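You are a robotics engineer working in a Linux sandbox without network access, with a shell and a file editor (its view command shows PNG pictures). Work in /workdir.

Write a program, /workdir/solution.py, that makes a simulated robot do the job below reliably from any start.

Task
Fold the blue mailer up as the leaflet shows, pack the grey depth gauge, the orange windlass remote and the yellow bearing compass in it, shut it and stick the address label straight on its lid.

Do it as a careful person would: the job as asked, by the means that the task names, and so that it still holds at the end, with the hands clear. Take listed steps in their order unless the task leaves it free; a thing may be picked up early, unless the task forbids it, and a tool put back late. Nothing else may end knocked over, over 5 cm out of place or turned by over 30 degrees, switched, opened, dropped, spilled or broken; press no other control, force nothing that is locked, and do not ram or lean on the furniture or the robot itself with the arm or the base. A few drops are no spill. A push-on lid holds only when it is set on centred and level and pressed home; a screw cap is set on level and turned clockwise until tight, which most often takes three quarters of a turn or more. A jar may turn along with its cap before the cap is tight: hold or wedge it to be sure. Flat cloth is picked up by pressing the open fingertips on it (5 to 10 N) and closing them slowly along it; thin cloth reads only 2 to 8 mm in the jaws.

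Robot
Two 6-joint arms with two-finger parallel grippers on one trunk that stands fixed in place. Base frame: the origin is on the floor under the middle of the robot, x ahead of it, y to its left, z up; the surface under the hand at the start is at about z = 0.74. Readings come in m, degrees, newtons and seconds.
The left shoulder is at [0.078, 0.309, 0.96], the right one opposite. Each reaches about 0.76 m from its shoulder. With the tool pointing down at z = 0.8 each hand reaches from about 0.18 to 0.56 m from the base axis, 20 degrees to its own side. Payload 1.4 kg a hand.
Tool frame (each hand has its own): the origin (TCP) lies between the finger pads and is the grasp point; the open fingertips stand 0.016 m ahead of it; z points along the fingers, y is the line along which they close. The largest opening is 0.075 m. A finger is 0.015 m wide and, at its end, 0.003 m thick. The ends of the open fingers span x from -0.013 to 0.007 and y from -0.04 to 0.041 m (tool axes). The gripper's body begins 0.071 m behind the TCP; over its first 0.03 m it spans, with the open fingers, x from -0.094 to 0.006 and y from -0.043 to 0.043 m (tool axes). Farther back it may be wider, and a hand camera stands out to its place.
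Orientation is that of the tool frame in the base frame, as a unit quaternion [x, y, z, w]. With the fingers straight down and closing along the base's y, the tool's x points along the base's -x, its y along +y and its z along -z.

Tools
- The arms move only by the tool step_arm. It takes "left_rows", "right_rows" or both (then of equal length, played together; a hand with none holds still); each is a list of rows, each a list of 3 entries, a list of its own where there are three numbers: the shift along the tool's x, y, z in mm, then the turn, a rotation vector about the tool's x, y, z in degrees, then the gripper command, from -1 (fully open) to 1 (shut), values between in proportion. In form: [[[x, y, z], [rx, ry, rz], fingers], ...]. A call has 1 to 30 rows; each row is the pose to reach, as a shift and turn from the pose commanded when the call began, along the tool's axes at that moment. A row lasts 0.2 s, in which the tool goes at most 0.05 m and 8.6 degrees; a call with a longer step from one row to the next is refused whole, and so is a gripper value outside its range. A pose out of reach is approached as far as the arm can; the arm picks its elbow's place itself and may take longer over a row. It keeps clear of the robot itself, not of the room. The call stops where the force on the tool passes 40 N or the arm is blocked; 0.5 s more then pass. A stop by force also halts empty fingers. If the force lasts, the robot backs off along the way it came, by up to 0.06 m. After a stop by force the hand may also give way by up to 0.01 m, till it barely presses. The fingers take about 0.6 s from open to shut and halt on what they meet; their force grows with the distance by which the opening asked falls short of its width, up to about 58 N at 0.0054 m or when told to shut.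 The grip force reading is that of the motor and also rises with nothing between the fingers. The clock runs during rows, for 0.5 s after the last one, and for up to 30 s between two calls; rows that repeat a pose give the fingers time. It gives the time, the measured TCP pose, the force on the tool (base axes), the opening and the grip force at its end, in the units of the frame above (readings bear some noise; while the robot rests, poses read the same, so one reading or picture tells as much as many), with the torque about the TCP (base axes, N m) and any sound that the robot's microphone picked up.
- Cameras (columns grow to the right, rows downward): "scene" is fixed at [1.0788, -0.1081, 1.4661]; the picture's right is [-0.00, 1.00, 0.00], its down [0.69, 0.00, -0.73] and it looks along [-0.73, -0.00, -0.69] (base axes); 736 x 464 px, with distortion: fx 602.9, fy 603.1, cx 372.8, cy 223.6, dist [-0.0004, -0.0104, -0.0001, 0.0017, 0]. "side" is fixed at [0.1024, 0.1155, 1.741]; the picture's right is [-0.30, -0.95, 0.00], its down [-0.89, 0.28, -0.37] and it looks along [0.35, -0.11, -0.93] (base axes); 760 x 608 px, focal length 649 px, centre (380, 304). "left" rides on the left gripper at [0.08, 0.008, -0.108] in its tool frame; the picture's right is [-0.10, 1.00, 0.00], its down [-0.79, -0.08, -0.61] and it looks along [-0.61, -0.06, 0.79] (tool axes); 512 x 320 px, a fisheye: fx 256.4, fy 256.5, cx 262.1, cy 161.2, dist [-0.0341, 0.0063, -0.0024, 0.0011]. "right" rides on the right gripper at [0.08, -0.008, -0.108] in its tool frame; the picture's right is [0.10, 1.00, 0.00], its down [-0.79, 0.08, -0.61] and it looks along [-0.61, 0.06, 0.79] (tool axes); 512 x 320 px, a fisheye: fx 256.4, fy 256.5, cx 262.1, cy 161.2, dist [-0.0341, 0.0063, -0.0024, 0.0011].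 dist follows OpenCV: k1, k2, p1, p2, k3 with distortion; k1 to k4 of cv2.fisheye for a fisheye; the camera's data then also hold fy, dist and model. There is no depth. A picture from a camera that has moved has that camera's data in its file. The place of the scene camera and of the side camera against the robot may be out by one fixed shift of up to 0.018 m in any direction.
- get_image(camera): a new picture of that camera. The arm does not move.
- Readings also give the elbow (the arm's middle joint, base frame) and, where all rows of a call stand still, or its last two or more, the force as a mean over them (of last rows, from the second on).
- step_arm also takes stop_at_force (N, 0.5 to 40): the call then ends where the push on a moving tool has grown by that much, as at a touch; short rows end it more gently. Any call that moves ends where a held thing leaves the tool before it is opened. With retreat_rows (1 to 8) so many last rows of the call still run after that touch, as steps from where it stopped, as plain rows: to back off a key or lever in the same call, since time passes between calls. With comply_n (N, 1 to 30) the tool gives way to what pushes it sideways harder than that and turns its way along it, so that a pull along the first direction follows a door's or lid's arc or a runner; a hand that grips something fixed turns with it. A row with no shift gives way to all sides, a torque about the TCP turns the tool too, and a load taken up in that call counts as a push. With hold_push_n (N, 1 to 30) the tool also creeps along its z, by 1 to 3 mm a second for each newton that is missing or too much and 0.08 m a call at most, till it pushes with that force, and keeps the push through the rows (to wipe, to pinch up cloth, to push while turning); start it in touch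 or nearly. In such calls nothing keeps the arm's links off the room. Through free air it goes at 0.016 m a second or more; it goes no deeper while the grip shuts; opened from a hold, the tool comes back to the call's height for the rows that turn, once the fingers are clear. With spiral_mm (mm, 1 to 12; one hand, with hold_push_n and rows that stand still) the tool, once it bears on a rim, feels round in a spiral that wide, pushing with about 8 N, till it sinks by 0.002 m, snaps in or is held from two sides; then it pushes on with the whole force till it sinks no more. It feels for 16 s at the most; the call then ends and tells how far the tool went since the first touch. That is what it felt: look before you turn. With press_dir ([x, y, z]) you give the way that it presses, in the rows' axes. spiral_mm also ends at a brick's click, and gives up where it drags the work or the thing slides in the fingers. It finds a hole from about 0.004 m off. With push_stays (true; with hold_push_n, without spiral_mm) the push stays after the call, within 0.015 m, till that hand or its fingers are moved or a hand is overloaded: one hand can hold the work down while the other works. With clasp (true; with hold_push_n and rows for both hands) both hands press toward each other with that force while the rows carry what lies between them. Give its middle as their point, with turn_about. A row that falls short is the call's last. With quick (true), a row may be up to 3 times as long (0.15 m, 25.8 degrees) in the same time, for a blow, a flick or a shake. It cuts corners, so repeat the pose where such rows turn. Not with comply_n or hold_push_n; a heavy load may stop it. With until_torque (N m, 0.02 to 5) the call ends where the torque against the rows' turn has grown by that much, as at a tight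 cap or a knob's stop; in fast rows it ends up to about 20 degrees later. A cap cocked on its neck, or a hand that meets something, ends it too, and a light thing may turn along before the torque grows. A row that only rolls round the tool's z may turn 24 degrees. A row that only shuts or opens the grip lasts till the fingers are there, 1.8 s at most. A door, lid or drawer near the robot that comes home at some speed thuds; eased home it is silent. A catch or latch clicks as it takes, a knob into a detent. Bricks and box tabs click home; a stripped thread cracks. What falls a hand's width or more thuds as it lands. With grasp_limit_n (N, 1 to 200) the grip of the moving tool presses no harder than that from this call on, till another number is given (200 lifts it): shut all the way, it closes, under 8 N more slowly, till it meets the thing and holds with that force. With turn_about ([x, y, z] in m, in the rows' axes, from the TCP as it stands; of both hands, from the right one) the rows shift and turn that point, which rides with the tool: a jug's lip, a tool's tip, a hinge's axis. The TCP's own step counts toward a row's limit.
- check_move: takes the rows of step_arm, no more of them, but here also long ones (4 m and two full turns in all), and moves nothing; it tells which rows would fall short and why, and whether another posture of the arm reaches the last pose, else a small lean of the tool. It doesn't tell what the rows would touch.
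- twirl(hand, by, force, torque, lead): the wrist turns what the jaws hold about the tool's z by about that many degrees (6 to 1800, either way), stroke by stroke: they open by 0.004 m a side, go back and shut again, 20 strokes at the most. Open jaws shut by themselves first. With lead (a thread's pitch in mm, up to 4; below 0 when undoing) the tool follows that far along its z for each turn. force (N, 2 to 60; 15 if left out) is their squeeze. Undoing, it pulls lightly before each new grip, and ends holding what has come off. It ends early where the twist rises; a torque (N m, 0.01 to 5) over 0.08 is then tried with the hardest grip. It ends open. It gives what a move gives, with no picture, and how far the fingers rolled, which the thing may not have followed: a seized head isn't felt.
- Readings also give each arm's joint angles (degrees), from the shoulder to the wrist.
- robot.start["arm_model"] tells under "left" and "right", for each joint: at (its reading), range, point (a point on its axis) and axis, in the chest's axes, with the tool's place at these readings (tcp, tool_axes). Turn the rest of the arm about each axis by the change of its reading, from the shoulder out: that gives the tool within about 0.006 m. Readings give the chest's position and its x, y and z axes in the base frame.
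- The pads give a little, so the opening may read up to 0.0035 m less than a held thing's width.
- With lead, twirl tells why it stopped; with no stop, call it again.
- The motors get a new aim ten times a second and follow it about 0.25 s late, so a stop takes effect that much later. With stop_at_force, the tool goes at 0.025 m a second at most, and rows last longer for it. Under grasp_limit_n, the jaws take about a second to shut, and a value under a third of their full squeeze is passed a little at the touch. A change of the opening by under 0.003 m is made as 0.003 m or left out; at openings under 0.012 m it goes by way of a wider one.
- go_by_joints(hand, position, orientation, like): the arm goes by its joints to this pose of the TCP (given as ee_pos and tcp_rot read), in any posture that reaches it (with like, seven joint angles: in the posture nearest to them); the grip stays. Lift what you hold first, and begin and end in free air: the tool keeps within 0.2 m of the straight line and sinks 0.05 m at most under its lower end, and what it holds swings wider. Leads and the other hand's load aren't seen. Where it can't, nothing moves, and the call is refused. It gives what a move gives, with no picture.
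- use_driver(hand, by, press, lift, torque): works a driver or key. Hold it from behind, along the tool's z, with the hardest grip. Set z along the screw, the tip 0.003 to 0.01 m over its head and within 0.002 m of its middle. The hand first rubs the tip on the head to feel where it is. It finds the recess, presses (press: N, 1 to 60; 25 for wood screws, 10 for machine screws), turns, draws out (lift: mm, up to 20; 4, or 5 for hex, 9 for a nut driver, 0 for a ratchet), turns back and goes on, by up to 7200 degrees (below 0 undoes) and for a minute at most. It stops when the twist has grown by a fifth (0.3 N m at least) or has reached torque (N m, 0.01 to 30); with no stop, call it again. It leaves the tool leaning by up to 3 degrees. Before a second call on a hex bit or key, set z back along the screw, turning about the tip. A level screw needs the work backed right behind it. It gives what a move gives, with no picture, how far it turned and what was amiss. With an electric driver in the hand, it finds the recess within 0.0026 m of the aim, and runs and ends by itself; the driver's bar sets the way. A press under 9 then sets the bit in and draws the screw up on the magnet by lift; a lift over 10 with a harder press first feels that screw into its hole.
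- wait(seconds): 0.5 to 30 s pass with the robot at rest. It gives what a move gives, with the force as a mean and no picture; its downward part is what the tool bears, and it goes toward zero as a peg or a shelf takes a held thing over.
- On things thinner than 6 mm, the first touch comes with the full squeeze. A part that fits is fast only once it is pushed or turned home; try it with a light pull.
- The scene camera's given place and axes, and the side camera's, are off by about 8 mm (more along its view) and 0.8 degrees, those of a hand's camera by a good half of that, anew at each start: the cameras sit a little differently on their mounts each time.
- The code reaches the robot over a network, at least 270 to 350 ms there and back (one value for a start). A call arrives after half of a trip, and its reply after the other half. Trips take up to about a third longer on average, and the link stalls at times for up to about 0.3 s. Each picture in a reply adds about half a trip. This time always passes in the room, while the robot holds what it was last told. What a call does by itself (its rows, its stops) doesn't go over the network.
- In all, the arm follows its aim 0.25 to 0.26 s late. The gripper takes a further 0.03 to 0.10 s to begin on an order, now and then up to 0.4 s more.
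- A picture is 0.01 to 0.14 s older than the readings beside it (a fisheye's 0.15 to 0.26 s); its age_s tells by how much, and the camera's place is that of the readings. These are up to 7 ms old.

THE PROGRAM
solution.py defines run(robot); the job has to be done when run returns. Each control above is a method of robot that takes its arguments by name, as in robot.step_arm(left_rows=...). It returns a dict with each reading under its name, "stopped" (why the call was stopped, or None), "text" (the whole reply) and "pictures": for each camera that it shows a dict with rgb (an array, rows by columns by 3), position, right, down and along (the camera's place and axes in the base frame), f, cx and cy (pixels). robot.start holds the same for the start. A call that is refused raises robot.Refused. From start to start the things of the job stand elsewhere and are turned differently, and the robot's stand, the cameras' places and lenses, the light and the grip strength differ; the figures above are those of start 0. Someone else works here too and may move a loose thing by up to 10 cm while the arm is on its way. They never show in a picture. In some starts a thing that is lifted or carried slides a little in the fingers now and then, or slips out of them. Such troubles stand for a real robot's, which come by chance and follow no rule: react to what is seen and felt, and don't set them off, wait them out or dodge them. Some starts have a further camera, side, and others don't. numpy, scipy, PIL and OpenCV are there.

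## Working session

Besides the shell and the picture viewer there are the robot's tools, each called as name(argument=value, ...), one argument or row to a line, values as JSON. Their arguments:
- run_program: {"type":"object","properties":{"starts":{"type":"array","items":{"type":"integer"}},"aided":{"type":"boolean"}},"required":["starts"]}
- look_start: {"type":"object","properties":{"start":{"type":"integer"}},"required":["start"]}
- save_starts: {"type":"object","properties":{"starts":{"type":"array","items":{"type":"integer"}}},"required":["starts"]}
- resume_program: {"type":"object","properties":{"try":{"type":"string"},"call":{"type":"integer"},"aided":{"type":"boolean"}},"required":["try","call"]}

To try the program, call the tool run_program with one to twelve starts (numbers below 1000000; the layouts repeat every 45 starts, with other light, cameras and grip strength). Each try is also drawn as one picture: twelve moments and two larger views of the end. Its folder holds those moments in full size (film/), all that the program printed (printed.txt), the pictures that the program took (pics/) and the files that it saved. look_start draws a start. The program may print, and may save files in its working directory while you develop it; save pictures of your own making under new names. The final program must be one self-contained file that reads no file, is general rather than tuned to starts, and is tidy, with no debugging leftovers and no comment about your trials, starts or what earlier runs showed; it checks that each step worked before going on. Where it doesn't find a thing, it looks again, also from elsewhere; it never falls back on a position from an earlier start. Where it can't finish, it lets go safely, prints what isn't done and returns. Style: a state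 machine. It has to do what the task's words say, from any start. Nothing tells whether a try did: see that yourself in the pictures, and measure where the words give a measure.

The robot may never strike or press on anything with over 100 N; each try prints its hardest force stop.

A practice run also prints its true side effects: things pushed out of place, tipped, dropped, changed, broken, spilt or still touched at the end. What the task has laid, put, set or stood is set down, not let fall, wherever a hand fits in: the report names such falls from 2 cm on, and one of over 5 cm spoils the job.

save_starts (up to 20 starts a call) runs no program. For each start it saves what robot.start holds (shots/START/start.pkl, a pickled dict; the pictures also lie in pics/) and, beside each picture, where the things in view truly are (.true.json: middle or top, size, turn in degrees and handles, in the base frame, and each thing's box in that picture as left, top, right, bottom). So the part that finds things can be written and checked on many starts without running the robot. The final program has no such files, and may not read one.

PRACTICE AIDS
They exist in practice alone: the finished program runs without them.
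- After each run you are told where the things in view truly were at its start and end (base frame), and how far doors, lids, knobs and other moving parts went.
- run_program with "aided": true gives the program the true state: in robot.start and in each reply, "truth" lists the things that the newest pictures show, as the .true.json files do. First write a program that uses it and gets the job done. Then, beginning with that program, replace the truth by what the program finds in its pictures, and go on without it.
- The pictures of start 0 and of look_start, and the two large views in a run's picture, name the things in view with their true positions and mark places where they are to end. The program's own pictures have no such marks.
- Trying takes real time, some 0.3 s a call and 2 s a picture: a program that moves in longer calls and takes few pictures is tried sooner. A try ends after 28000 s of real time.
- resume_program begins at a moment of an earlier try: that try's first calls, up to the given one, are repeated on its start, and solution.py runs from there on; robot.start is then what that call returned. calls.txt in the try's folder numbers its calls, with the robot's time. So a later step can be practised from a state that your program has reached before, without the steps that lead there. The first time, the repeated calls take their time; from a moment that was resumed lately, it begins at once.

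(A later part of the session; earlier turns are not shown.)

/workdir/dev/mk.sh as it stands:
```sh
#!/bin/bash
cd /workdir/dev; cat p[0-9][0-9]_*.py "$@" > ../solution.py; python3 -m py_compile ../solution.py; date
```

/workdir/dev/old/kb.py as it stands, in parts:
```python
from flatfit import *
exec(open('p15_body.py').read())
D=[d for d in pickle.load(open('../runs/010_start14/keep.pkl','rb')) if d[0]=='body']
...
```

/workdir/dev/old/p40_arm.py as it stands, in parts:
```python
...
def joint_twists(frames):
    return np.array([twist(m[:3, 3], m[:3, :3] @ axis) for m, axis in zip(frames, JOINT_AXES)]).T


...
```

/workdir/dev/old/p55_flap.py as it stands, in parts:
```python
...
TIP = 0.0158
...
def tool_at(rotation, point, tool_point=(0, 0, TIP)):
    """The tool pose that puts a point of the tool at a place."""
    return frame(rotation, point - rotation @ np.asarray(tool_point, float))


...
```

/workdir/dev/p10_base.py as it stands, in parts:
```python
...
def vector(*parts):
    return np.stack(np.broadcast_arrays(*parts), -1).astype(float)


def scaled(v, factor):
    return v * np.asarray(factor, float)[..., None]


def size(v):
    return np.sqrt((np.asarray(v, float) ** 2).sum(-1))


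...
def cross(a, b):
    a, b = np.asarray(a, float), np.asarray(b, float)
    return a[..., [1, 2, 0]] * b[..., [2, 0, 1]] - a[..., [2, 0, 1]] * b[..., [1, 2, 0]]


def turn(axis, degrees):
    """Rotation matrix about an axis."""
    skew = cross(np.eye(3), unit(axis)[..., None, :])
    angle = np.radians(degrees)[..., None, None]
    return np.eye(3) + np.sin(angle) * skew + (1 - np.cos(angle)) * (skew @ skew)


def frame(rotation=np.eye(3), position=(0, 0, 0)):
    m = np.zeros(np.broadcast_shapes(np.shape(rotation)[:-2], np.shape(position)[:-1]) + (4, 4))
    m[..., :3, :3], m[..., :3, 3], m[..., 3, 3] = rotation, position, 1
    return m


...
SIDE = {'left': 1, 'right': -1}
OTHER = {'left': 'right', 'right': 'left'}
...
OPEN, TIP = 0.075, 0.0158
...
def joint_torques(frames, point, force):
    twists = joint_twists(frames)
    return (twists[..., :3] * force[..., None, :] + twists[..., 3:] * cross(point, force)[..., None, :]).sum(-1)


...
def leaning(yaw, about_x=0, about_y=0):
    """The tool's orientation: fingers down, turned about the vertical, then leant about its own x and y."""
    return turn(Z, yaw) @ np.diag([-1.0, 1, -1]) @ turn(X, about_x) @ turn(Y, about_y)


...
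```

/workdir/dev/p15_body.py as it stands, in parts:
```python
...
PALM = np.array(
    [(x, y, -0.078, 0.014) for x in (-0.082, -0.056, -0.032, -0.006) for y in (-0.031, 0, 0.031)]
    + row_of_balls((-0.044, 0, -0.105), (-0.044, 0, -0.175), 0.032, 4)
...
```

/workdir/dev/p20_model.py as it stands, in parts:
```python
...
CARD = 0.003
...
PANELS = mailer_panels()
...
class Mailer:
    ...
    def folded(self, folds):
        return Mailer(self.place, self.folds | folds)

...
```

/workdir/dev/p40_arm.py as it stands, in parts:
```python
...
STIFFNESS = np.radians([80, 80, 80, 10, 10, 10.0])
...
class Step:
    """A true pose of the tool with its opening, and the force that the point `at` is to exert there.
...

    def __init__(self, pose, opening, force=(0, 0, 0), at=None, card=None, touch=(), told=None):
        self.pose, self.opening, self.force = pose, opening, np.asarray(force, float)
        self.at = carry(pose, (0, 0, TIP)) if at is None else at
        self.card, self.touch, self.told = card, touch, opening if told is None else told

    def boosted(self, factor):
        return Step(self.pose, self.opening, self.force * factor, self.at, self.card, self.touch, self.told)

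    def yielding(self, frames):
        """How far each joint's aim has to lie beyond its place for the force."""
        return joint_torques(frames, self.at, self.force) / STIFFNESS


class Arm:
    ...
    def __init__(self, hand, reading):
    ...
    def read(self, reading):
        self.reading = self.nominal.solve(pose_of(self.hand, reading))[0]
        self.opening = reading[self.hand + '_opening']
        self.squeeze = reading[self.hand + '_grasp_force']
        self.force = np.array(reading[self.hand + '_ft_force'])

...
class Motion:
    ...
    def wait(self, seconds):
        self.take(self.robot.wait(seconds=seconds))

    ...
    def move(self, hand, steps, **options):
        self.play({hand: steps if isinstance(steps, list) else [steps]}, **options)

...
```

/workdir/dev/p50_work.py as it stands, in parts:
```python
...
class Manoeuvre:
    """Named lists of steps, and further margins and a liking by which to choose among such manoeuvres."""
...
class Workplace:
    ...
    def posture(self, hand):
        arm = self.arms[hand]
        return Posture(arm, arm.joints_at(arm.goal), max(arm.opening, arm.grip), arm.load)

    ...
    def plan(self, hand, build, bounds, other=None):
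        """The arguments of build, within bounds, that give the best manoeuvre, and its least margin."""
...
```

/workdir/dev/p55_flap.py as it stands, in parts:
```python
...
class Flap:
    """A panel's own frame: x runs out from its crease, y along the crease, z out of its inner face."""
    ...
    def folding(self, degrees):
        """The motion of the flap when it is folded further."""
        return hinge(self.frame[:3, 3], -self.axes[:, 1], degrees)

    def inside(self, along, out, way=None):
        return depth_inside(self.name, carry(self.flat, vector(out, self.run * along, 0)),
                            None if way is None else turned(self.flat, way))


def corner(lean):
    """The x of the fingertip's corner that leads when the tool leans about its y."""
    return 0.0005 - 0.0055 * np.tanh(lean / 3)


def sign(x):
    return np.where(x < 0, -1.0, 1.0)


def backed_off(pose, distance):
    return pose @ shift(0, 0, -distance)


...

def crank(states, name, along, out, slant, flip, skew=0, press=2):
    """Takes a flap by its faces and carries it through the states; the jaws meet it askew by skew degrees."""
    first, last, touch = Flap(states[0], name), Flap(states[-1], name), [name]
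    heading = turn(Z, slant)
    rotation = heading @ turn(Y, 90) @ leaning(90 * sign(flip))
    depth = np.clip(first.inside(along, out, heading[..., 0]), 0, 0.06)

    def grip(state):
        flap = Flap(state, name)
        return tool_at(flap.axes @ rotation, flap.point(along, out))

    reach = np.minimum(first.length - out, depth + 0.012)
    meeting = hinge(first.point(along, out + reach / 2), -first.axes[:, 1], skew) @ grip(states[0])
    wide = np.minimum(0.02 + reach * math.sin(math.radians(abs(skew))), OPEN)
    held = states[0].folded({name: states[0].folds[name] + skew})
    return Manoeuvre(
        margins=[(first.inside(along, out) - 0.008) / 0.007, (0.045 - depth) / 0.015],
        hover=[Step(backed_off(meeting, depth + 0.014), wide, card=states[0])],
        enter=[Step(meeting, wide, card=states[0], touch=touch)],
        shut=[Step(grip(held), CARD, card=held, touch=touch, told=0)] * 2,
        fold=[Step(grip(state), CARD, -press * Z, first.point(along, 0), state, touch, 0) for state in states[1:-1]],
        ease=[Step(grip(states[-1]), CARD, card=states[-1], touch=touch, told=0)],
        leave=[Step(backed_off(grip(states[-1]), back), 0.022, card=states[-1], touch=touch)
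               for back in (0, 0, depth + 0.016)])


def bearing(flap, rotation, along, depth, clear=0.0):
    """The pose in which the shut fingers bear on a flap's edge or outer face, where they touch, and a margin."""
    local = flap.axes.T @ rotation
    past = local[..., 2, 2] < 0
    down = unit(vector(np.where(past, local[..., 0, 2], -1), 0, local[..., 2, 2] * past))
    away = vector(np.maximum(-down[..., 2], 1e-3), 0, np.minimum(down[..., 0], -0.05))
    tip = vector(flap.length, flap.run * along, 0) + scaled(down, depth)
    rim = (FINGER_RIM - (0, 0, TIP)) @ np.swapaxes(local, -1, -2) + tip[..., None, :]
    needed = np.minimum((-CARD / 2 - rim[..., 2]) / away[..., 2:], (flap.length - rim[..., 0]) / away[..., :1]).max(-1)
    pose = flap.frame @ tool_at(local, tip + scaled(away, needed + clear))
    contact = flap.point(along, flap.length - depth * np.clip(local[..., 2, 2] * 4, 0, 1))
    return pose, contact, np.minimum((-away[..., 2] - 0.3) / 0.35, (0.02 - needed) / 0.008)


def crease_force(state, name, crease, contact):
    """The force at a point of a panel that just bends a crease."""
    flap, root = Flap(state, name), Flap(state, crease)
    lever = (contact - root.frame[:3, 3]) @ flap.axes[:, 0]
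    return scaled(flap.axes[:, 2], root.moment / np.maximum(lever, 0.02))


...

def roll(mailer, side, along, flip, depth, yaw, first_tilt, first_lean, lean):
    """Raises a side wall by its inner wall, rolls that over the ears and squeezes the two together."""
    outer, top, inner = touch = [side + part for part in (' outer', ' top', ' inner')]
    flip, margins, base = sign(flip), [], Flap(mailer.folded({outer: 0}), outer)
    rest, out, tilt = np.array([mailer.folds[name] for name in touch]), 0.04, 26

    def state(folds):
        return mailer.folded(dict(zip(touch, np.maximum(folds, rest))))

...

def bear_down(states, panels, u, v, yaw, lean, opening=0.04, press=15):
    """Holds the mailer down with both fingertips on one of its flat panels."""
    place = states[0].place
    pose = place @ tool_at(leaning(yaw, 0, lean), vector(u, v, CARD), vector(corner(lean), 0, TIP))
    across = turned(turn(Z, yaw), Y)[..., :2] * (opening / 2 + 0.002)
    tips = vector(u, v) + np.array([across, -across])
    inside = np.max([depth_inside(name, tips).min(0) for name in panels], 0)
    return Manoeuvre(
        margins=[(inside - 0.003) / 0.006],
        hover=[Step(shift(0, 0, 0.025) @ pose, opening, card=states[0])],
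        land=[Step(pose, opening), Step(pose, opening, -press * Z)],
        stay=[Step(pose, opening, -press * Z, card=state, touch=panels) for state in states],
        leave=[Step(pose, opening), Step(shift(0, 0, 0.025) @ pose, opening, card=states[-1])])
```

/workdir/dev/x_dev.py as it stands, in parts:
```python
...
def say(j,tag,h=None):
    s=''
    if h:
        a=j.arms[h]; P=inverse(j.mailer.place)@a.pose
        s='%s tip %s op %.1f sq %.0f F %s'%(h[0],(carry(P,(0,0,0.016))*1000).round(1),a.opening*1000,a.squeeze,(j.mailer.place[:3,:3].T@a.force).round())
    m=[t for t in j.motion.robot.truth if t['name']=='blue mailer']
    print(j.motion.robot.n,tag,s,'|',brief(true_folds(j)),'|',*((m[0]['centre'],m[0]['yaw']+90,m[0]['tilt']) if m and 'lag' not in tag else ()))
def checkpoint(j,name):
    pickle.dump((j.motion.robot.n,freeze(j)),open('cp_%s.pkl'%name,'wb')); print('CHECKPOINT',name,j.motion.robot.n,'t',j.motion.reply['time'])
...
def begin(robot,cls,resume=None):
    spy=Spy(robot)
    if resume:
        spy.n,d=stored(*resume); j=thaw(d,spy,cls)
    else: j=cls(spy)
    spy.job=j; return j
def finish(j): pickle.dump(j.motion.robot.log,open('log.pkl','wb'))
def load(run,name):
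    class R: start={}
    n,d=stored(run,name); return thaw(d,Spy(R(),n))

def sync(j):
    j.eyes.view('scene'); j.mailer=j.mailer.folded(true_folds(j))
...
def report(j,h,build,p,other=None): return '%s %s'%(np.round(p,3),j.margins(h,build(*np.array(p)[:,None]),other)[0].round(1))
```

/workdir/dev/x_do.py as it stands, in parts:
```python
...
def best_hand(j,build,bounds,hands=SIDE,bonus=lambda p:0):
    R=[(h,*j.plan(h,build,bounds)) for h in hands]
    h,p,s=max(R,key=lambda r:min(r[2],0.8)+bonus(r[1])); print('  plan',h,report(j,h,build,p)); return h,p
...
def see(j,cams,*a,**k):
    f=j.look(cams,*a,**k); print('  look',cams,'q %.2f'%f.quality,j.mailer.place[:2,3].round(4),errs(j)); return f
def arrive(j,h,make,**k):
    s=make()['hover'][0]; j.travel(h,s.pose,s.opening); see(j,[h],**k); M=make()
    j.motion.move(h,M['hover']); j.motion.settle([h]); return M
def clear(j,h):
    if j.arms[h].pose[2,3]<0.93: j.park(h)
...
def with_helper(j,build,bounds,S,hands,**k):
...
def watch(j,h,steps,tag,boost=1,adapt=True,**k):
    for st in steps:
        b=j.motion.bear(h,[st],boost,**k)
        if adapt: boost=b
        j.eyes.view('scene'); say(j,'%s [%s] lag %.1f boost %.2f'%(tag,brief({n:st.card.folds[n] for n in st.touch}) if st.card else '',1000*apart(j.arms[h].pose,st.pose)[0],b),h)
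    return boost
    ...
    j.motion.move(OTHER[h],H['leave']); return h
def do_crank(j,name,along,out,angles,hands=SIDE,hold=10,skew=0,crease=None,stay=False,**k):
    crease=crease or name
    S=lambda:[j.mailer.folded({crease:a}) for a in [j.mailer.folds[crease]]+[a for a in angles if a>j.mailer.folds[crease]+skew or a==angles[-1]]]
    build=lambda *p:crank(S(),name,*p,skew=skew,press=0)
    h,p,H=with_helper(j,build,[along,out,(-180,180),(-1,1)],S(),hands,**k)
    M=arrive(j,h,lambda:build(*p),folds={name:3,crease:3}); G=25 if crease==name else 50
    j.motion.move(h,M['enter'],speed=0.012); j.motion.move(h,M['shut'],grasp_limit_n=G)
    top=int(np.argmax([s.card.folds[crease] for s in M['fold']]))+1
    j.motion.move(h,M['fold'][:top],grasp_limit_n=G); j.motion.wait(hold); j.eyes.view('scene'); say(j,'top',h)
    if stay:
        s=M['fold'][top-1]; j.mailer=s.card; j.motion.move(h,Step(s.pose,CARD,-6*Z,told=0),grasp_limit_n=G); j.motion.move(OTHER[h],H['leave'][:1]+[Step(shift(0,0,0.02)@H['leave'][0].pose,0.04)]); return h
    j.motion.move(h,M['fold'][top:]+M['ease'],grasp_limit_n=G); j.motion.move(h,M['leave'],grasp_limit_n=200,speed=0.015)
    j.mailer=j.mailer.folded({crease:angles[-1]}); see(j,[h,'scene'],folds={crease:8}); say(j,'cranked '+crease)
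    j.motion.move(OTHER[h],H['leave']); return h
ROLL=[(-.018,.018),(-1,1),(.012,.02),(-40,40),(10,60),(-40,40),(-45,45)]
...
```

```bash
cd /workdir/dev
python3 - <<'EOF'
s=open('p15_body.py').read()
s=s.replace("[(x, y, -0.078, 0.014) for x in (-0.082, -0.056, -0.032, -0.006) for y in (-0.031, 0, 0.031)]","[(x, y, -0.083, 0.014) for x in (-0.082, -0.056, -0.032, -0.006) for y in (-0.031, 0, 0.031)]")
open('p15_body.py','w').write(s)
s=open('p55_flap.py').read()
a=s.index("def roll("); b=s.index("def bear_down")
s=s[:a]+'''def hoist(states, name, along, out, flip, slant, slip, press=14):
    """Raises a wall by its ear, which may turn between the pads by slip degrees, and holds the ear down."""
    wall, first = PANELS[name][0], Flap(states[0], name)
    folds = np.array([state.folds[wall] for state in states])
    depth = np.clip(first.inside(along, out, turn(Z, slant)[..., 0]), 0, 0.06)

    def step(state, effort=0.0, down=0.0, opening=CARD, told=0):
        flap, root = Flap(state, name), Flap(state, wall)
        heading = turn(Z, slant + slip * (state.folds[wall] - folds[0]) / np.ptp(folds))
        point = flap.point(along, out)
        lever = cross(point - root.frame[:3, 3], root.axes[:, 1])
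        force = scaled(lever, effort * root.moment / size(lever) ** 2) - down * Z
        pose = tool_at(flap.axes @ heading @ turn(Y, 90) @ leaning(90 * sign(flip)), point)
        return Step(pose, opening, force, point, state, [name], told)

    enter, leave = (step(state, opening=0.02, told=0.02) for state in (states[0], states[-1]))
    return Manoeuvre(
        margins=[(first.inside(along, out) - 0.01) / 0.006, (0.035 - depth) / 0.015], liking=-(slip / 80) ** 2,
        hover=[Step(backed_off(enter.pose, depth + 0.014), 0.02, card=states[0])], enter=[enter],
        shut=[step(states[0])] * 2,
        fold=[step(state, min(1, (fold - folds[0]) / 28)) for state, fold in zip(states[1:], folds[1:])],
        stay=[step(states[-1], 0.5, press / 2), step(states[-1], 0, press)],
        leave=[step(states[-1]), leave, leave, Step(backed_off(leave.pose, 0.05), 0.02, card=states[-1], touch=[name])])


def roll(mailer, side, along, depth, yaw, first_tilt, first_lean, lean, seat):
    """Raises a side wall by its inner wall, rolls that over the ears and presses its tabs home with the palm."""
    outer, top, inner = touch = [side + part for part in (' outer', ' top', ' inner')]
    flip, margins, base = SIDE[side], [], Flap(mailer.folded({outer: 0}), outer)
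    rest, out, tilt, snug = np.array([mailer.folds[name] for name in touch]), 0.04, 26, 0.0105

    def state(folds):
        return mailer.folded(dict(zip(touch, np.maximum(folds, rest))))

    def raising(folds, share, effort, clear=0.0):
        card = state(folds)
        rotation = (base.axes @ turn(Y, first_tilt + share * (tilt - first_tilt))
                    @ leaning(-90 * flip + yaw * (1 - share), 0, first_lean + share * (lean - first_lean)))
        flap = Flap(card, inner)
        pose, contact, margin = bearing(flap, rotation, along, depth + share * (flap.length - out - depth), clear)
        margins.append(margin)
        return Step(pose, 0, effort * crease_force(card, inner, outer, contact), contact, card, touch)

    def rolling(folds, tilt, opening=None, crease=inner, told=None):
        card = state(folds)
        rotation = base.axes @ turn(Y, tilt) @ leaning(-90 * flip, 0, lean)
        contact = Flap(card, inner).point(along, out, -CARD / 2 - 0.0015)
        force = crease_force(card, inner, crease, contact)
        if opening is None:
            opening = (CARD / 2 - (contact - base.frame[:3, 3]) @ base.axes[:, 0]) / math.cos(math.radians(tilt)) - 0.0015
            force = force * Z
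        pose = tool_at(rotation, contact, vector(corner(lean), -flip * (opening / 2 + 0.0015), TIP))
        return Step(pose, opening, force, contact, card, touch, told)

    def seating(above, force=0.0, opening=snug, card=None):
        ridge = base.point(seat, -0.0034, 0.0685 + above)
        pose = tool_at(base.axes @ leaning(-90 * flip, 0, -46), ridge, (0.006, 0, -0.071))
        return Step(pose, opening, -force * Z, ridge, card, touch)

    enter, home = raising((0, 0, 0), 0, 0, 0.006), state((90, 90, 90))
    lift = [raising(folds, share, effort) for folds, share, effort in (
        ((0, 0, 0), 0, 0), ((7, 3, rest[2] + 4), 0.1, 0.7), ((18, 6, rest[2] + 8), 0.25, 1), ((32, 8, 28), 0.5, 1),
        ((48, 8, 30), 0.8, 1), ((64, 8, 30), 1, 1))]
    return Manoeuvre(
        margins=[np.min(margins, 0)], liking=-((lean + 25) / 60) ** 2 - (yaw / 90) ** 2,
        hover=[Step(backed_off(enter.pose, depth + 0.014), 0, card=mailer, touch=touch)], enter=[enter], lift=lift,
        spread=[rolling((66, 8, 30), tilt, opening, outer) for opening in np.linspace(0, OPEN, 6)],
        stand=[rolling(folds, tilt, OPEN, outer) for folds in ((80, 8, 30), (90, 10, 36), (90, 10, 48))],
        over=[rolling((90, 10, 62), tilt, OPEN), rolling((90, 10, 76), tilt, 0.064), rolling((90, 10, 88), tilt)],
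        down=[rolling(folds, less) for folds, less in (((90, 10, 102), 22), ((90, 14, 116), 17), ((90, 26, 122), 11),
                                                        ((90, 42, 122), 4))],
        lean=[seating(0.014, opening=0.017, card=home)],
        shut=[seating(0.01)] * 2,
        seat=[seating(0.003, 4), seating(0, 12), seating(0, 20)],
        leave=[seating(0.01), seating(0.01, opening=0.024), seating(0.01, opening=0.024),
               seating(0.075, opening=0.024, card=home)])


'''+s[b:]
open('p55_flap.py','w').write(s)
s=open('x_do.py').read()
a=s.index("ROLL=")
s=s[:a]+'''ROLL=[(-.018,.018),(.012,.02),(-40,40),(10,60),(-40,40),(-46,20),(-.042,-.015)]
HOIST=[(.085,.115),(.028,.047),(-1,1),(-90,90),(-70,70)]
def do_hoist(j):
    S=lambda:[j.mailer.folded({'back':a}) for a in [j.mailer.folds['back']]+[a for a in (15,30,45,60,72,83,92) if a>j.mailer.folds['back']+5]]
    build=lambda *p:hoist(S(),'right back ear',*p)
    h,p,H=with_helper(j,build,HOIST,S(),['right'])
    M=arrive(j,h,lambda:build(*p),folds={'right back ear':3,'back':3})
    j.motion.move(h,M['enter'],speed=0.012); j.motion.move(h,M['shut'],grasp_limit_n=22)
    watch(j,h,M['fold']+M['stay'],'hoist',1,False,grasp_limit_n=22)
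    j.mailer=M['stay'][0].card; j.motion.move(OTHER[h],H['leave']); return M
def do_roll(j,h,side,p,verbose=False):
    M=arrive(j,h,lambda:roll(j.mailer,side,*p),folds={side+' inner':3})
    def go(part,**k):
        if verbose: watch(j,h,M[part],part,1,False,**k)
        else: j.motion.move(h,M[part][:-1] or M[part],**k); watch(j,h,M[part][-1:],part,1,False,**k)
    j.motion.move(h,M['enter'],speed=0.012)
    go('lift',speed=0.008)
    j.motion.move(h,M['spread'],speed=0.004); go('stand',speed=0.006); j.motion.wait(3)
    go('over',speed=0.004); go('down',speed=0.004,slips=5); go('lean',speed=0.008,rate=3,slips=5); checkpoint(j,'lean'+side)
    go('shut',slips=5)
    watch(j,h,M['seat'],'seat',1,False,speed=0.003,slips=5)
    j.motion.move(h,M['leave'],speed=0.015,slips=5); j.mailer=M['leave'][-1].card; see(j,[h,'scene']); say(j,'rolled')
'''
open('x_do.py','w').write(s)
EOF
cat > t3.py <<'EOF'
from lib import *
exec(open('x_do.py').read())
j=load('032','ears4')
S=[j.mailer.folded({'back':a}) for a in (0,15,30,45,60,72,83,92)]
for k in range(3): best_hand(j,lambda *p:hoist(S,'right back ear',*p),HOIST,['right'])
j.mailer=S[-1]
for k in range(2): best_hand(j,lambda *p:roll(j.mailer,'left',*p),ROLL,['left'])
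EOF
python3 t3.py
cat > e23.py <<'EOF'
def run(robot):
    j=begin(robot,Workplace,('032','ears4'))
    try:
        sync(j); K=do_hoist(j)
        checkpoint(j,'held')
        build=lambda *p:roll(j.mailer,'left',*p)
        p,s=j.plan('left',build,ROLL,j.posture('right')); print(report(j,'left',build,p,j.posture('right')))
        do_roll(j,'left','left',p)
        j.motion.move('right',K['leave'],grasp_limit_n=200,speed=0.01); see(j,['right','left']); say(j,'free')
        checkpoint(j,'rolled')
    finally: finish(j)
EOF
./mk.sh x_dev.py x_do.py e23.py
```

```text
  plan right [ 0.104  0.036  0.119 -7.706 51.332] [1.1 2.  2.  2.  2.  0.9 1.  0.9]
  plan right [ 0.104  0.035  0.403 -7.198 50.184] [1.  2.  2.  2.  2.  0.8 1.1 0.8]
  plan right [ 0.105  0.036  0.918 -8.493 50.074] [1.3 2.  2.  2.  2.  0.9 0.9 0.9]
  plan left [ -0.006   0.019  -1.655  24.49    0.908 -26.147  -0.042] [2.7 1.6 2.  1.5 1.9 0.4 1. ]
  plan left [ -0.006   0.012  -0.473  19.58    0.376 -26.008  -0.042] [2.7 1.7 2.  2.  2.  0.4 0.9]
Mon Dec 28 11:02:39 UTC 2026
```

resume_program(
  try="032_start14",
  call=226,
  aided=true,
)

```text
start 14: the program crashed; ended at 710 s after 64 calls; force stops 1, the hardest at 43 N; side effects: ml box right back ear is still touched; ml box left side is still touched; ml box left inner is still touched; picture: runs/038_start14/film.png
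truly, at the start (base frame, m): blue mailer middle [0.394, -0.033, 0.741], turned -76.0 degrees; grey depth gauge middle [0.628, 0.269, 0.758], turned -97.0 degrees; blue mailer inside top [0.397, -0.032, 0.743], turned -76.0 degrees; orange windlass remote middle [0.538, 0.275, 0.758], turned -90.0 degrees; yellow bearing compass middle [0.454, 0.281, 0.758], turned -94.0 degrees; address label middle [0.533, -0.335, 0.815], turned -53.0 degrees; blue mailer front wall middle [0.302, -0.057, 0.741], turned to 0.0 degrees (shut 90.0, open 0.0); blue mailer right front ear middle [0.334, -0.18, 0.741], turned to -0.0 degrees (shut 90.0, open 0.0); blue mailer right outer wall middle [0.427, -0.166, 0.741], turned to 0.0 degrees (shut 90.0, open 0.0); blue mailer right wall top middle [0.436, -0.202, 0.741], turned to 0.0 degrees (shut 90.0, open 0.0); blue mailer right inner wall middle [0.445, -0.237, 0.741], turned to 0.0 degrees (shut 90.0, open 0.0); blue mailer left front ear middle [0.271, 0.067, 0.741], turned to -0.0 degrees (shut 90.0, open 0.0); blue mailer right back ear middle [0.516, -0.134, 0.741], turned to 0.0 degrees (shut 90.0, open 0.0); blue mailer back wall middle [0.486, -0.01, 0.741], turned to -0.0 degrees (shut 90.0, open 0.0); blue mailer left outer wall middle [0.36, 0.099, 0.741], turned to 0.0 degrees (shut 90.0, open 0.0); blue mailer left wall top middle [0.351, 0.135, 0.741], turned to 0.0 degrees (shut 90.0, open 0.0)
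truly, at the end (base frame, m): blue mailer middle [0.377, -0.05, 0.744], turned -80.0 degrees; grey depth gauge middle [0.628, 0.269, 0.758], turned -97.0 degrees; blue mailer inside top [0.381, -0.049, 0.745], turned -80.0 degrees; orange windlass remote middle [0.538, 0.275, 0.758], turned -90.0 degrees; yellow bearing compass middle [0.454, 0.281, 0.758], turned -94.0 degrees; address label middle [0.533, -0.335, 0.815], turned -53.0 degrees; blue mailer right back ear middle [0.466, -0.136, 0.787], turned to 87.4 degrees (shut 90.0, open 0.0); blue mailer left wall top middle [0.359, 0.051, 0.812], turned to 29.3 degrees (shut 90.0, open 0.0); blue mailer left inner wall middle [0.361, 0.037, 0.784], turned to 128.1 degrees (shut 90.0, open 0.0); blue mailer left back ear middle [0.431, 0.062, 0.782], turned to 90.0 degrees (shut 90.0, open 0.0); blue mailer left outer wall middle [0.359, 0.052, 0.775], turned to 90.4 degrees (shut 90.0, open 0.0); blue mailer left front ear middle [0.325, 0.042, 0.775], turned to 91.6 degrees (shut 90.0, open 0.0); blue mailer right outer wall middle [0.401, -0.185, 0.747], turned to 0.2 degrees (shut 90.0, open 0.0); blue mailer right lid wing middle [0.562, -0.134, 0.817], turned to 0.3 degrees (shut 90.0, open 0.0); blue mailer right front ear middle [0.36, -0.155, 0.779], turned to 87.1 degrees (shut 90.0, open 0.0); blue mailer back wall middle [0.465, -0.034, 0.763], turned to 33.7 degrees (shut 90.0, open 0.0)
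truly, parts that move: blue mailer front wall turns from 90 (shut) to 0 (open) degrees: 0 at the start, 0 to 88.2 on the way, 87.8 at the end; blue mailer right front ear turns from 90 (shut) to 0 (open) degrees: -0 at the start, -0 to 87.3 on the way, 87.1 at the end; blue mailer right outer wall turns from 90 (shut) to 0 (open) degrees: 0 at the start, 0 to 0.3 on the way, 0.2 at the end; blue mailer right wall top turns from 90 (shut) to 0 (open) degrees: 0 at the start, -0.7 to 0 on the way, -0.7 at the end; blue mailer right inner wall turns from 90 (shut) to 0 (open) degrees: 0 at the start, 0 to 13.5 on the way, 13.5 at the end; blue mailer left front ear turns from 90 (shut) to 0 (open) degrees: -0 at the start, -14 to 146.6 on the way, 91.6 at the end; blue mailer right back ear turns from 90 (shut) to 0 (open) degrees: 0 at the start, 0 to 90.1 on the way, 87.4 at the end; blue mailer back wall turns from 90 (shut) to 0 (open) degrees: -0 at the start, -0.1 to 41 on the way, 33.7 at the end
F [-3.  4. 14.] | RbackE=90 Ltop=8 LbackE=90 Linner=117 Louter=90 LfrontE=92 RfrontE=87 back=37 |
282 lean [Louter=90 Ltop=90 Linner=90] lag 32.5 boost 1.00 l tip [24.9 88.8 59.2] op 18.6 sq 13 F [-10.   4.  17.] | RbackE=87 Ltop=14 Linner=125 LbackE=90 Louter=90 LfrontE=96 RfrontE=87 |
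CHECKPOINT leanleft 282 t 701.5
285 shut [] lag 35.4 boost 1.00 l tip [26.3 90.  58.8] op 14.4 sq 30 F [-12.   6.  20.] | RbackE=87 Ltop=22 Linner=129 LbackE=90 Louter=90 LfrontE=93 RfrontE=87 back=34 |
287 seat [] lag 39.3 boost 2.20 l tip [26.4 90.4 56.1] op 13.7 sq 26 F [-14.   7.  27.] | RbackE=87 Ltop=25 Linner=129 LbackE=90 Louter=90 LfrontE=92 RfrontE=87 back=34 |
289 seat [] lag 38.3 boost 1.57 l tip [24.8 90.7 52.3] op 13.3 sq 24 F [-15.   6.  35.] | RbackE=87 Ltop=28 Linner=129 LbackE=90 Louter=90 LfrontE=92 RfrontE=87 back=34 |
  !! 290 stopped in row 1 (left hand): the force on the tool passed its limit at 43 N (the readings are from after the stop); the commanded pose is now the measured one ["left joints allow a turn about the tool's z of: [170.0, -60.0]", 'stops so far: 1, the hardest at 43 N', 'stopped in row 1 (left hand): the force on the tool passed its limit at 43 N (the readings are from after the stop); the commanded pose is now the mea']
Traceback (most recent call last):
  File "solution.py", line 1560, in run
    do_roll(j,'left','left',p)
    ~~~~~~~^^^^^^^^^^^^^^^^^^^
  File "solution.py", line 1551, in do_roll
    watch(j,h,M['seat'],'seat',1,False,speed=0.003,slips=5)
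    ~~~~~^^^^^^^^^^^^^^^^^^^^^^^^^^^^^^^^^^^^^^^^^^^^^^^^^^
  File "solution.py", line 1502, in watch
    b=j.motion.bear(h,[st],boost,**k)
  File "solution.py", line 708, in bear
    self.move(hand, step.boosted(boost), **options)
    ~~~~~~~~~^^^^^^^^^^^^^^^^^^^^^^^^^^^^^^^^^^^^^^
  File "solution.py", line 702, in move
    self.play({hand: steps if isinstance(steps, list) else [steps]}, **options)
    ~~~~~~~~~^^^^^^^^^^^^^^^^^^^^^^^^^^^^^^^^^^^^^^^^^^^^^^^^^^^^^^^^^^^^^^^^^^
  File "solution.py", line 699, in play
    raise Setback(self.reply['stopped'] or 'the arm fell short of a pose')
<run_path>.Setback: stopped in row 1 (left hand): the force on the tool passed its limit at 43 N (the readings are from after the stop); the commanded pose is now the measured one
```

```bash
cd /workdir/dev && cat ../runs/038*/printed.txt | cut -c1-200 | head -24
```

```text
  hold left [ -0.      0.023 -72.88  -40.   ] [4.8 2.  1.7 2.  2.  0.7 6.2]
  hold left [ -0.      0.034 -73.205 -40.   ] [4.6 2.  2.  2.  2.  0.7 6.2]
  plan right [ 0.104  0.037  0.255 -8.118 54.396] [1.2 2.  2.  2.  2.  0.9 0.9 0.9]
  look ['right'] q 0.78 [ 0.386 -0.03 ] right back ear 85/87
241 hoist [RbackE=85] lag 10.1 boost 1.45 r tip [  95.9 -102.5   38.2] op 2.3 sq 29 F [ 5. -0. -3.] | RbackE=85 LfrontE=87 front=88 back=7 LbackE=86 RfrontE=87 |
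243 hoist [RbackE=85] lag 11.8 boost 1.10 r tip [  80.2 -107.1   43. ] op 2.7 sq 30 F [ 7. -0. -4.] | RbackE=86 LfrontE=87 front=88 back=13 LbackE=86 RfrontE=87 |
245 hoist [RbackE=85] lag 14.1 boost 1.02 r tip [  65.5 -111.2   45.2] op 3.0 sq 26 F [ 4. -1. -4.] | RbackE=86 LfrontE=87 front=88 back=18 LbackE=86 RfrontE=87 |
247 hoist [RbackE=85] lag 13.2 boost 1.00 r tip [  52.6 -112.5   46.5] op 3.8 sq 25 F [ 6. -1. -4.] | RbackE=86 LfrontE=87 front=88 LbackE=86 back=25 RfrontE=87 |
249 hoist [RbackE=85] lag 11.0 boost 1.04 r tip [  44.9 -112.6   48.3] op 4.2 sq 27 F [ 6. -2. -1.] | RbackE=85 LfrontE=87 front=88 LbackE=86 back=31 RfrontE=87 |
251 hoist [RbackE=85] lag 11.5 boost 1.10 r tip [  39.1 -111.8   49.3] op 4.2 sq 24 F [ 7. -1. -1.] | RbackE=85 LfrontE=87 front=88 LbackE=86 back=36 RfrontE=87 |
253 hoist [RbackE=85] lag 14.8 boost 1.16 r tip [  35.2 -111.    49.4] op 4.2 sq 24 F [ 3. -2.  6.] | RbackE=85 LfrontE=87 front=88 LbackE=86 back=41 RfrontE=87 |
255 hoist [RbackE=85] lag 12.1 boost 1.05 r tip [  33.1 -110.7   46.8] op 4.2 sq 24 F [ 3. -2.  7.] | RbackE=85 LfrontE=87 front=88 LbackE=86 back=41 RfrontE=87 |
257 hoist [RbackE=85] lag 10.4 boost 1.02 r tip [  31.9 -110.    45.5] op 4.2 sq 24 F [ 2. -1. 11.] | RbackE=84 LfrontE=87 front=88 LbackE=86 back=41 RfrontE=87 |
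CHECKPOINT held 258 t 647.5
[ -0.014   0.013  -8.04   33.247   6.125 -23.307  -0.042] [2.8 1.5 2.  1.3 2.  0.5 1.3]
  look ['left'] q 0.02 [ 0.39  -0.033] right back ear 85/89 left inner 21/17 back 92/40
268 lift [Louter=64 Ltop=8 Linner=30] lag 3.9 boost 1.22 l tip [-13.5 134.  105.1] op 0.0 sq 42 F [ 1.  2. -0.] | RbackE=90 Linner=38 Ltop=12 LbackE=86 RfrontE=87 Louter=53 back=40 |
272 stand [Louter=90 Ltop=10 Linner=48] lag 2.6 boost 1.37 l tip [ -7.4 104.5  85.9] op 74.9 sq 0 F [-1.  1.  3.] | RbackE=90 Ltop=10 Linner=35 LbackE=91 Louter=90 RfrontE=87 LfrontE=90 back=40 |
276 over [Louter=90 Ltop=10 Linner=88] lag 1.6 boost 1.01 l tip [-7.4 84.1 63.9] op 46.0 sq 1 F [-0.  1.  2.] | RbackE=90 Ltop=13 LbackE=91 Linner=79 Louter=90 LfrontE=90 RfrontE=87 back=40 |
279 down [Louter=90 Ltop=42 Linner=122] lag 23.4 boost 2.20 l tip [-5.7 86.5 59. ] op 23.2 sq 32 F [-3.  4. 14.] | RbackE=90 Ltop=8 LbackE=90 Linner=117 Louter=90 LfrontE=92 RfrontE=87 back=37 |
282 lean [Louter=90 Ltop=90 Linner=90] lag 32.5 boost 1.00 l tip [24.9 88.8 59.2] op 18.6 sq 13 F [-10.   4.  17.] | RbackE=87 Ltop=14 Linner=125 LbackE=90 Louter=90 LfrontE=96 RfrontE=87 |
CHECKPOINT leanleft 282 t 701.5
285 shut [] lag 35.4 boost 1.00 l tip [26.3 90.  58.8] op 14.4 sq 30 F [-12.   6.  20.] | RbackE=87 Ltop=22 Linner=129 LbackE=90 Louter=90 LfrontE=93 RfrontE=87 back=34 |
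287 seat [] lag 39.3 boost 2.20 l tip [26.4 90.4 56.1] op 13.7 sq 26 F [-14.   7.  27.] | RbackE=87 Ltop=25 Linner=129 LbackE=90 Louter=90 LfrontE=92 RfrontE=87 back=34 |
```

```bash
cd /workdir/dev
python3 - <<'EOF'
s=open('p40_arm.py').read()
s=s.replace("""    def __init__(self, pose, opening, force=(0, 0, 0), at=None, card=None, touch=(), told=None):
        self.pose, self.opening, self.force = pose, opening, np.asarray(force, float)
""","""    def __init__(self, pose, opening, force=(0, 0, 0), at=None, card=None, touch=(), told=None, moment=(0, 0, 0)):
        self.pose, self.opening, self.force, self.moment = pose, opening, np.asarray(force, float), moment
""")
s=s.replace("self.card, self.touch, self.told)\n","self.card, self.touch, self.told, self.moment)\n")
s=s.replace("        return joint_torques(frames, self.at, self.force) / STIFFNESS\n","        return (joint_torques(frames, self.at, self.force) + joint_twists(frames)[..., 3:] @ self.moment) / STIFFNESS\n")
open('p40_arm.py','w').write(s)
s=open('p55_flap.py').read()
a=s.index("def hoist("); b=s.index("def roll(")
s=s[:a]+s[b:]
a=s.index("def crank("); b=s.index("def bearing(")
s=s[:a]+'''def crank(mailer, name, crease, top, end, press, along, out, slant, flip):
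    """Takes a flap by its faces, turns it about a crease to top degrees and back to end, bearing down meanwhile."""
    first, root, rest, touch = Flap(mailer, name), Flap(mailer, crease), mailer.folds[crease], [name]
    heading = turn(Z, slant)
    depth = np.clip(first.inside(along, out, heading[..., 0]), 0, 0.06)
    held = tool_at(first.axes @ heading @ turn(Y, 90) @ leaning(90 * sign(flip)), first.point(along, out))
    foot = root.point((first.point(along, out) - root.frame[:3, 3]) @ root.axes[:, 1] * root.run, 0)

    def step(angle, effort=0.0, down=0.0, opening=CARD, told=0, back=0.0):
        return Step(backed_off(root.folding(angle - rest) @ held, back), opening, -down * Z, foot,
                    mailer.folded({crease: angle}), touch, told, -effort * root.moment * root.axes[:, 1])

    rise = np.linspace(rest, top, 2 + int((top - rest) / 22))[1:]
    fall = np.linspace(top, end, 2 + int((top - end) / 30))[1:]
    return Manoeuvre(
        margins=[(first.inside(along, out) - 0.009) / 0.006, (0.045 - depth) / 0.015],
        hover=[Step(backed_off(held, depth + 0.014), 0.022, card=mailer)],
        enter=[step(rest, opening=0.022, told=0.022)], shut=[Step(held, CARD, told=0)] * 2,
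        fold=[step(angle, min(1, (angle - rest) / 30), press) for angle in rise],
        ease=[step(angle, (angle - end) / max(top - end, 1), press * (angle > end)) for angle in fall],
        leave=[step(end, opening=0.022, told=0.022, back=back) for back in (0, 0, depth + 0.016)])


'''+s[b:]
open('p55_flap.py','w').write(s)
s=open('x_do.py').read()
a=s.index("def do_crank"); b=s.index("ROLL=")
s=s[:a]+s[b:]
a=s.index("HOIST="); b=s.index("def do_roll")
s=s[:a]+'''HOIST=[(.08,.115),(.02,.047),(-90,120),(-1,1)]
def springs_to(top): return 0.59*top-4
def do_hoist(j,h='right'):
    name=h+' back ear'; clear(j,OTHER[h])
    for stroke in range(4):
        for top in (92,80,68,56,44):
            build=lambda *p:crank(j.mailer,name,'back',top,top if top==92 else springs_to(top)-3,5,*p)
            p,s=j.plan(h,build,HOIST,j.posture(OTHER[h])); print('  hoist',top,report(j,h,build,p))
            if s>0.4: break
        M=arrive(j,h,lambda:build(*p),folds={name:3,'back':3})
        j.motion.move(h,M['enter'],speed=0.012); j.motion.move(h,M['shut'],grasp_limit_n=200)
        j.motion.move(h,M['fold']); j.motion.wait(1 if top==92 else 8); j.mailer=M['fold'][-1].card; see(j,['scene',OTHER[h]],folds={'back':5},lift=0.002,tilt=1); say(j,'top',h)
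        if top==92: break
        j.motion.move(h,M['ease']); j.motion.move(h,M['leave'],speed=0.015); j.mailer=M['leave'][-1].card
        see(j,[h,'scene'],0.005,2,folds={'back':6}); say(j,'stroke')
    s=M['fold'][-1]
    for f in (8,14):
        j.motion.move(h,[Step(s.pose,CARD,-f*Z,told=0,moment=s.moment)]*2); see(j,['scene',OTHER[h]],folds={'back':3},lift=0.002,tilt=1); say(j,'stay',h)
    return M
'''+s[b:]
open('x_do.py','w').write(s)
EOF
sed -i 's/sync(j); K=do_hoist(j)/sync(j); K=do_hoist(j); assert true_folds(j).get("back",90)>86/' e23.py
./mk.sh x_dev.py x_do.py e23.py
```

```text
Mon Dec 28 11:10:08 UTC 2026
```

resume_program(
  try="032_start14",
  call=226,
  aided=true,
)

```text
start 14: the program crashed; ended at 700 s after 72 calls; force stops 0; side effects: ml box front is still touched; ml box right front ear is still touched; picture: runs/039_start14/film.png
truly, at the start (base frame, m): blue mailer middle [0.394, -0.033, 0.741], turned -76.0 degrees; grey depth gauge middle [0.628, 0.269, 0.758], turned -97.0 degrees; blue mailer inside top [0.397, -0.032, 0.743], turned -76.0 degrees; orange windlass remote middle [0.538, 0.275, 0.758], turned -90.0 degrees; yellow bearing compass middle [0.454, 0.281, 0.758], turned -94.0 degrees; address label middle [0.533, -0.335, 0.815], turned -53.0 degrees; blue mailer front wall middle [0.302, -0.057, 0.741], turned to 0.0 degrees (shut 90.0, open 0.0); blue mailer right front ear middle [0.334, -0.18, 0.741], turned to -0.0 degrees (shut 90.0, open 0.0); blue mailer right outer wall middle [0.427, -0.166, 0.741], turned to 0.0 degrees (shut 90.0, open 0.0); blue mailer right wall top middle [0.436, -0.202, 0.741], turned to 0.0 degrees (shut 90.0, open 0.0); blue mailer right inner wall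 middle [0.445, -0.237, 0.741], turned to 0.0 degrees (shut 90.0, open 0.0); blue mailer left front ear middle [0.271, 0.067, 0.741], turned to -0.0 degrees (shut 90.0, open 0.0); blue mailer right back ear middle [0.516, -0.134, 0.741], turned to 0.0 degrees (shut 90.0, open 0.0); blue mailer back wall middle [0.486, -0.01, 0.741], turned to -0.0 degrees (shut 90.0, open 0.0); blue mailer left outer wall middle [0.36, 0.099, 0.741], turned to 0.0 degrees (shut 90.0, open 0.0); blue mailer left wall top middle [0.351, 0.135, 0.741], turned to 0.0 degrees (shut 90.0, open 0.0)
truly, at the end (base frame, m): blue mailer middle [0.4, -0.031, 0.742], turned -72.0 degrees; grey depth gauge middle [0.628, 0.269, 0.758], turned -97.0 degrees; blue mailer inside top [0.404, -0.03, 0.743], turned -72.0 degrees; orange windlass remote middle [0.538, 0.275, 0.758], turned -90.0 degrees; yellow bearing compass middle [0.454, 0.281, 0.758], turned -94.0 degrees; address label middle [0.533, -0.335, 0.815], turned -53.0 degrees; blue mailer right front ear middle [0.395, -0.138, 0.776], turned to 89.4 degrees (shut 90.0, open 0.0); blue mailer right outer wall middle [0.442, -0.162, 0.742], turned to 0.3 degrees (shut 90.0, open 0.0); blue mailer right wall top middle [0.453, -0.197, 0.742], turned to -0.8 degrees (shut 90.0, open 0.0); blue mailer right inner wall middle [0.464, -0.231, 0.749], turned to 13.5 degrees (shut 90.0, open 0.0); blue mailer right back ear middle [0.506, -0.106, 0.78], turned to 83.2 degrees (shut 90.0, open 0.0); blue mailer front wall middle [0.339, -0.051, 0.775], turned to 84.5 degrees (shut 90.0, open 0.0); blue mailer back wall middle [0.487, -0.003, 0.757], turned to 26.5 degrees (shut 90.0, open 0.0); blue mailer right lid wing middle [0.603, -0.089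, 0.798], turned to 0.2 degrees (shut 90.0, open 0.0); label feeder middle [0.563, -0.313, 0.777], turned -53.0 degrees; blue mailer left front ear middle [0.334, 0.054, 0.776], turned to 87.0 degrees (shut 90.0, open 0.0)
truly, parts that move: blue mailer front wall turns from 90 (shut) to 0 (open) degrees: 0 at the start, 0 to 88 on the way, 84.5 at the end; blue mailer right front ear turns from 90 (shut) to 0 (open) degrees: -0 at the start, -0 to 89.4 on the way, 89.4 at the end; blue mailer right outer wall turns from 90 (shut) to 0 (open) degrees: 0 at the start, 0 to 0.8 on the way, 0.3 at the end; blue mailer right wall top turns from 90 (shut) to 0 (open) degrees: 0 at the start, -0.8 to 0 on the way, -0.8 at the end; blue mailer right inner wall turns from 90 (shut) to 0 (open) degrees: 0 at the start, 0 to 13.5 on the way, 13.5 at the end; blue mailer left front ear turns from 90 (shut) to 0 (open) degrees: -0 at the start, -0 to 87.4 on the way, 87 at the end; blue mailer right back ear turns from 90 (shut) to 0 (open) degrees: 0 at the start, 0 to 86.6 on the way, 83.2 at the end; blue mailer back wall turns from 90 (shut) to 0 (open) degrees: -0 at the start, -0.1 to 59.1 on the way, 26.5 at the end
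101 0.044 3.095 0.026] [0.7 2.  2.  2.  0.7 1.  0.8 2.1]
  look ['right'] q 0.64 [ 0.387 -0.027] right back ear 82/84 back -0/26
  look ['scene', 'left'] q 0.66 [ 0.37  -0.036] 
261 top r tip [  45.2 -103.2   27.1] op 1.9 sq 59 F [1. 0. 1.] | RbackE=82 RfrontE=87 back=59 Rinner=13 front=88 LbackE=86 | [0.377, -0.039, 0.742] 14.0 0
  look ['right', 'scene'] q 0.11 [ 0.392 -0.03 ] right back ear 82/79
265 stroke  | RfrontE=87 RbackE=79 Rinner=13 front=88 back=28 LfrontE=87 | [0.42, -0.019, 0.771] 11.0 28
  hoist 92 [ 0.112  0.034 25.529  0.235] [0.1 2.  2.  2.  0.1 0.2 0.2 2.2]
  hoist 80 [ 0.106  0.028 21.122  0.526] [1.6 2.  2.  2.  1.8 1.3 1.5 1.4]
  look ['right'] q 0.15 [ 0.393 -0.03 ] right back ear 81/79
  look ['scene', 'left'] q 0.42 [ 0.387 -0.035] right back ear 81/86 back 73/51 front 89/87
276 top r tip [  42.9 -102.3   46.8] op 1.9 sq 59 F [ 1. -1.  3.] | RbackE=86 RfrontE=87 Rinner=14 back=51 front=87 LbackE=86 | [0.4, -0.036, 0.741] 19.0 0
  look ['right', 'scene'] q 0.16 [ 0.392 -0.034] right back ear 81/83 back 51/28
280 stroke  | RfrontE=87 RbackE=83 Rinner=14 front=87 back=28 | [0.411, -0.031, 0.771] 19.0 28
  hoist 92 [ 0.105  0.028 42.127  0.464] [2.6 2.  2.  2.  2.  1.1 1.6 1.7]
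  look ['right'] q 0.14 [ 0.391 -0.038] right back ear 80/83 back 58/28
  look ['scene', 'left'] q 0.36 [ 0.389 -0.034] right front ear 87/89 right back ear 80/83 back 91/26
292 top r tip [  11.  -111.3   20.5] op 0.0 sq 46 F [-0.  1. -0.] | RfrontE=89 RbackE=83 Rinner=14 front=87 back=26 | [0.401, -0.032, 0.742] 18.0 0
  look ['scene', 'left'] q 0.35 [ 0.388 -0.033] right back ear 80/83 front 89/87 back 91/26
295 stay r tip [  -0.6 -113.7   12.9] op 0.0 sq 45 F [0. 0. 0.] | RfrontE=88 Rinner=14 RbackE=83 front=87 back=26 LfrontE=87 | [0.4, -0.031, 0.741] 18.0 0
  look ['scene', 'left'] q 0.36 [ 0.387 -0.032] right front ear 87/89 right back ear 80/83 front 88/84 back 91/26
298 stay r tip [  -5.  -113.9   10.3] op 0.0 sq 45 F [-1. -2. 13.] | RfrontE=89 Rinner=14 RbackE=83 front=84 back=26 LfrontE=87 | [0.4, -0.031, 0.742] 18.0 0
Traceback (most recent call last):
  File "solution.py", line 1524, in run
    sync(j); K=do_hoist(j); assert true_folds(j).get("back",90)>86
                                   ^^^^^^^^^^^^^^^^^^^^^^^^^^^^^^^
AssertionError
```

```bash
cd /workdir/dev && cat ../runs/039*/printed.txt | cut -c1-200 | head -34
```

```text
  hoist 92 [0.115 0.028 7.578 0.661] [-3.8 -3.  -3.  -3.  -3.  -3.   0.1  1.8]
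  hoist 80 [0.112 0.03  1.621 0.362] [-2.  -3.  -3.  -3.  -3.  -3.   0.5  1.4]
  hoist 68 [ 0.108  0.047 -4.109  0.534] [-0.2 -3.  -3.  -3.  -3.  -3.  -0.2  2.3]
  hoist 56 [ 0.088  0.041 -5.26   0.891] [1.3 2.  2.  2.  0.9 0.9 1.2 1.9]
  look ['right'] q 0.78 [ 0.385 -0.029] right back ear 85/87
  look ['scene', 'left'] q 0.62 [ 0.385 -0.028] 
242 top r tip [  40.9 -103.3   41.8] op 1.9 sq 59 F [3. 0. 5.] | RbackE=84 RfrontE=87 Rinner=13 back=55 front=88 LbackE=86 | [0.397, -0.029, 0.741] 14.0 0
  look ['right', 'scene'] q 0.14 [ 0.384 -0.03 ] back 7/26
246 stroke  | RfrontE=87 RbackE=84 Rinner=13 front=88 back=26 LfrontE=87 | [0.405, -0.024, 0.769] 15.0 26
  hoist 92 [ 0.115  0.02  11.884  0.729] [-2.6 -3.  -3.  -3.  -3.  -3.   0.1  1.6]
  hoist 80 [0.113 0.045 6.172 0.201] [-0.8 -3.  -3.  -3.  -3.  -3.  -0.8  2.5]
  hoist 68 [0.101 0.044 3.095 0.026] [0.7 2.  2.  2.  0.7 1.  0.8 2.1]
  look ['right'] q 0.64 [ 0.387 -0.027] right back ear 82/84 back -0/26
  look ['scene', 'left'] q 0.66 [ 0.37  -0.036] 
261 top r tip [  45.2 -103.2   27.1] op 1.9 sq 59 F [1. 0. 1.] | RbackE=82 RfrontE=87 back=59 Rinner=13 front=88 LbackE=86 | [0.377, -0.039, 0.742] 14.0 0
  look ['right', 'scene'] q 0.11 [ 0.392 -0.03 ] right back ear 82/79
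265 stroke  | RfrontE=87 RbackE=79 Rinner=13 front=88 back=28 LfrontE=87 | [0.42, -0.019, 0.771] 11.0 28
  hoist 92 [ 0.112  0.034 25.529  0.235] [0.1 2.  2.  2.  0.1 0.2 0.2 2.2]
  hoist 80 [ 0.106  0.028 21.122  0.526] [1.6 2.  2.  2.  1.8 1.3 1.5 1.4]
  look ['right'] q 0.15 [ 0.393 -0.03 ] right back ear 81/79
  look ['scene', 'left'] q 0.42 [ 0.387 -0.035] right back ear 81/86 back 73/51 front 89/87
276 top r tip [  42.9 -102.3   46.8] op 1.9 sq 59 F [ 1. -1.  3.] | RbackE=86 RfrontE=87 Rinner=14 back=51 front=87 LbackE=86 | [0.4, -0.036, 0.741] 19.0 0
  look ['right', 'scene'] q 0.16 [ 0.392 -0.034] right back ear 81/83 back 51/28
280 stroke  | RfrontE=87 RbackE=83 Rinner=14 front=87 back=28 | [0.411, -0.031, 0.771] 19.0 28
  hoist 92 [ 0.105  0.028 42.127  0.464] [2.6 2.  2.  2.  2.  1.1 1.6 1.7]
  look ['right'] q 0.14 [ 0.391 -0.038] right back ear 80/83 back 58/28
  look ['scene', 'left'] q 0.36 [ 0.389 -0.034] right front ear 87/89 right back ear 80/83 back 91/26
292 top r tip [  11.  -111.3   20.5] op 0.0 sq 46 F [-0.  1. -0.] | RfrontE=89 RbackE=83 Rinner=14 front=87 back=26 | [0.401, -0.032, 0.742] 18.0 0
  look ['scene', 'left'] q 0.35 [ 0.388 -0.033] right back ear 80/83 front 89/87 back 91/26
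295 stay r tip [  -0.6 -113.7   12.9] op 0.0 sq 45 F [0. 0. 0.] | RfrontE=88 Rinner=14 RbackE=83 front=87 back=26 LfrontE=87 | [0.4, -0.031, 0.741] 18.0 0
  look ['scene', 'left'] q 0.36 [ 0.387 -0.032] right front ear 87/89 right back ear 80/83 front 88/84 back 91/26
298 stay r tip [  -5.  -113.9   10.3] op 0.0 sq 45 F [-1. -2. 13.] | RfrontE=89 Rinner=14 RbackE=83 front=84 back=26 LfrontE=87 | [0.4, -0.031, 0.742] 18.0 0
Traceback (most recent call last):
```

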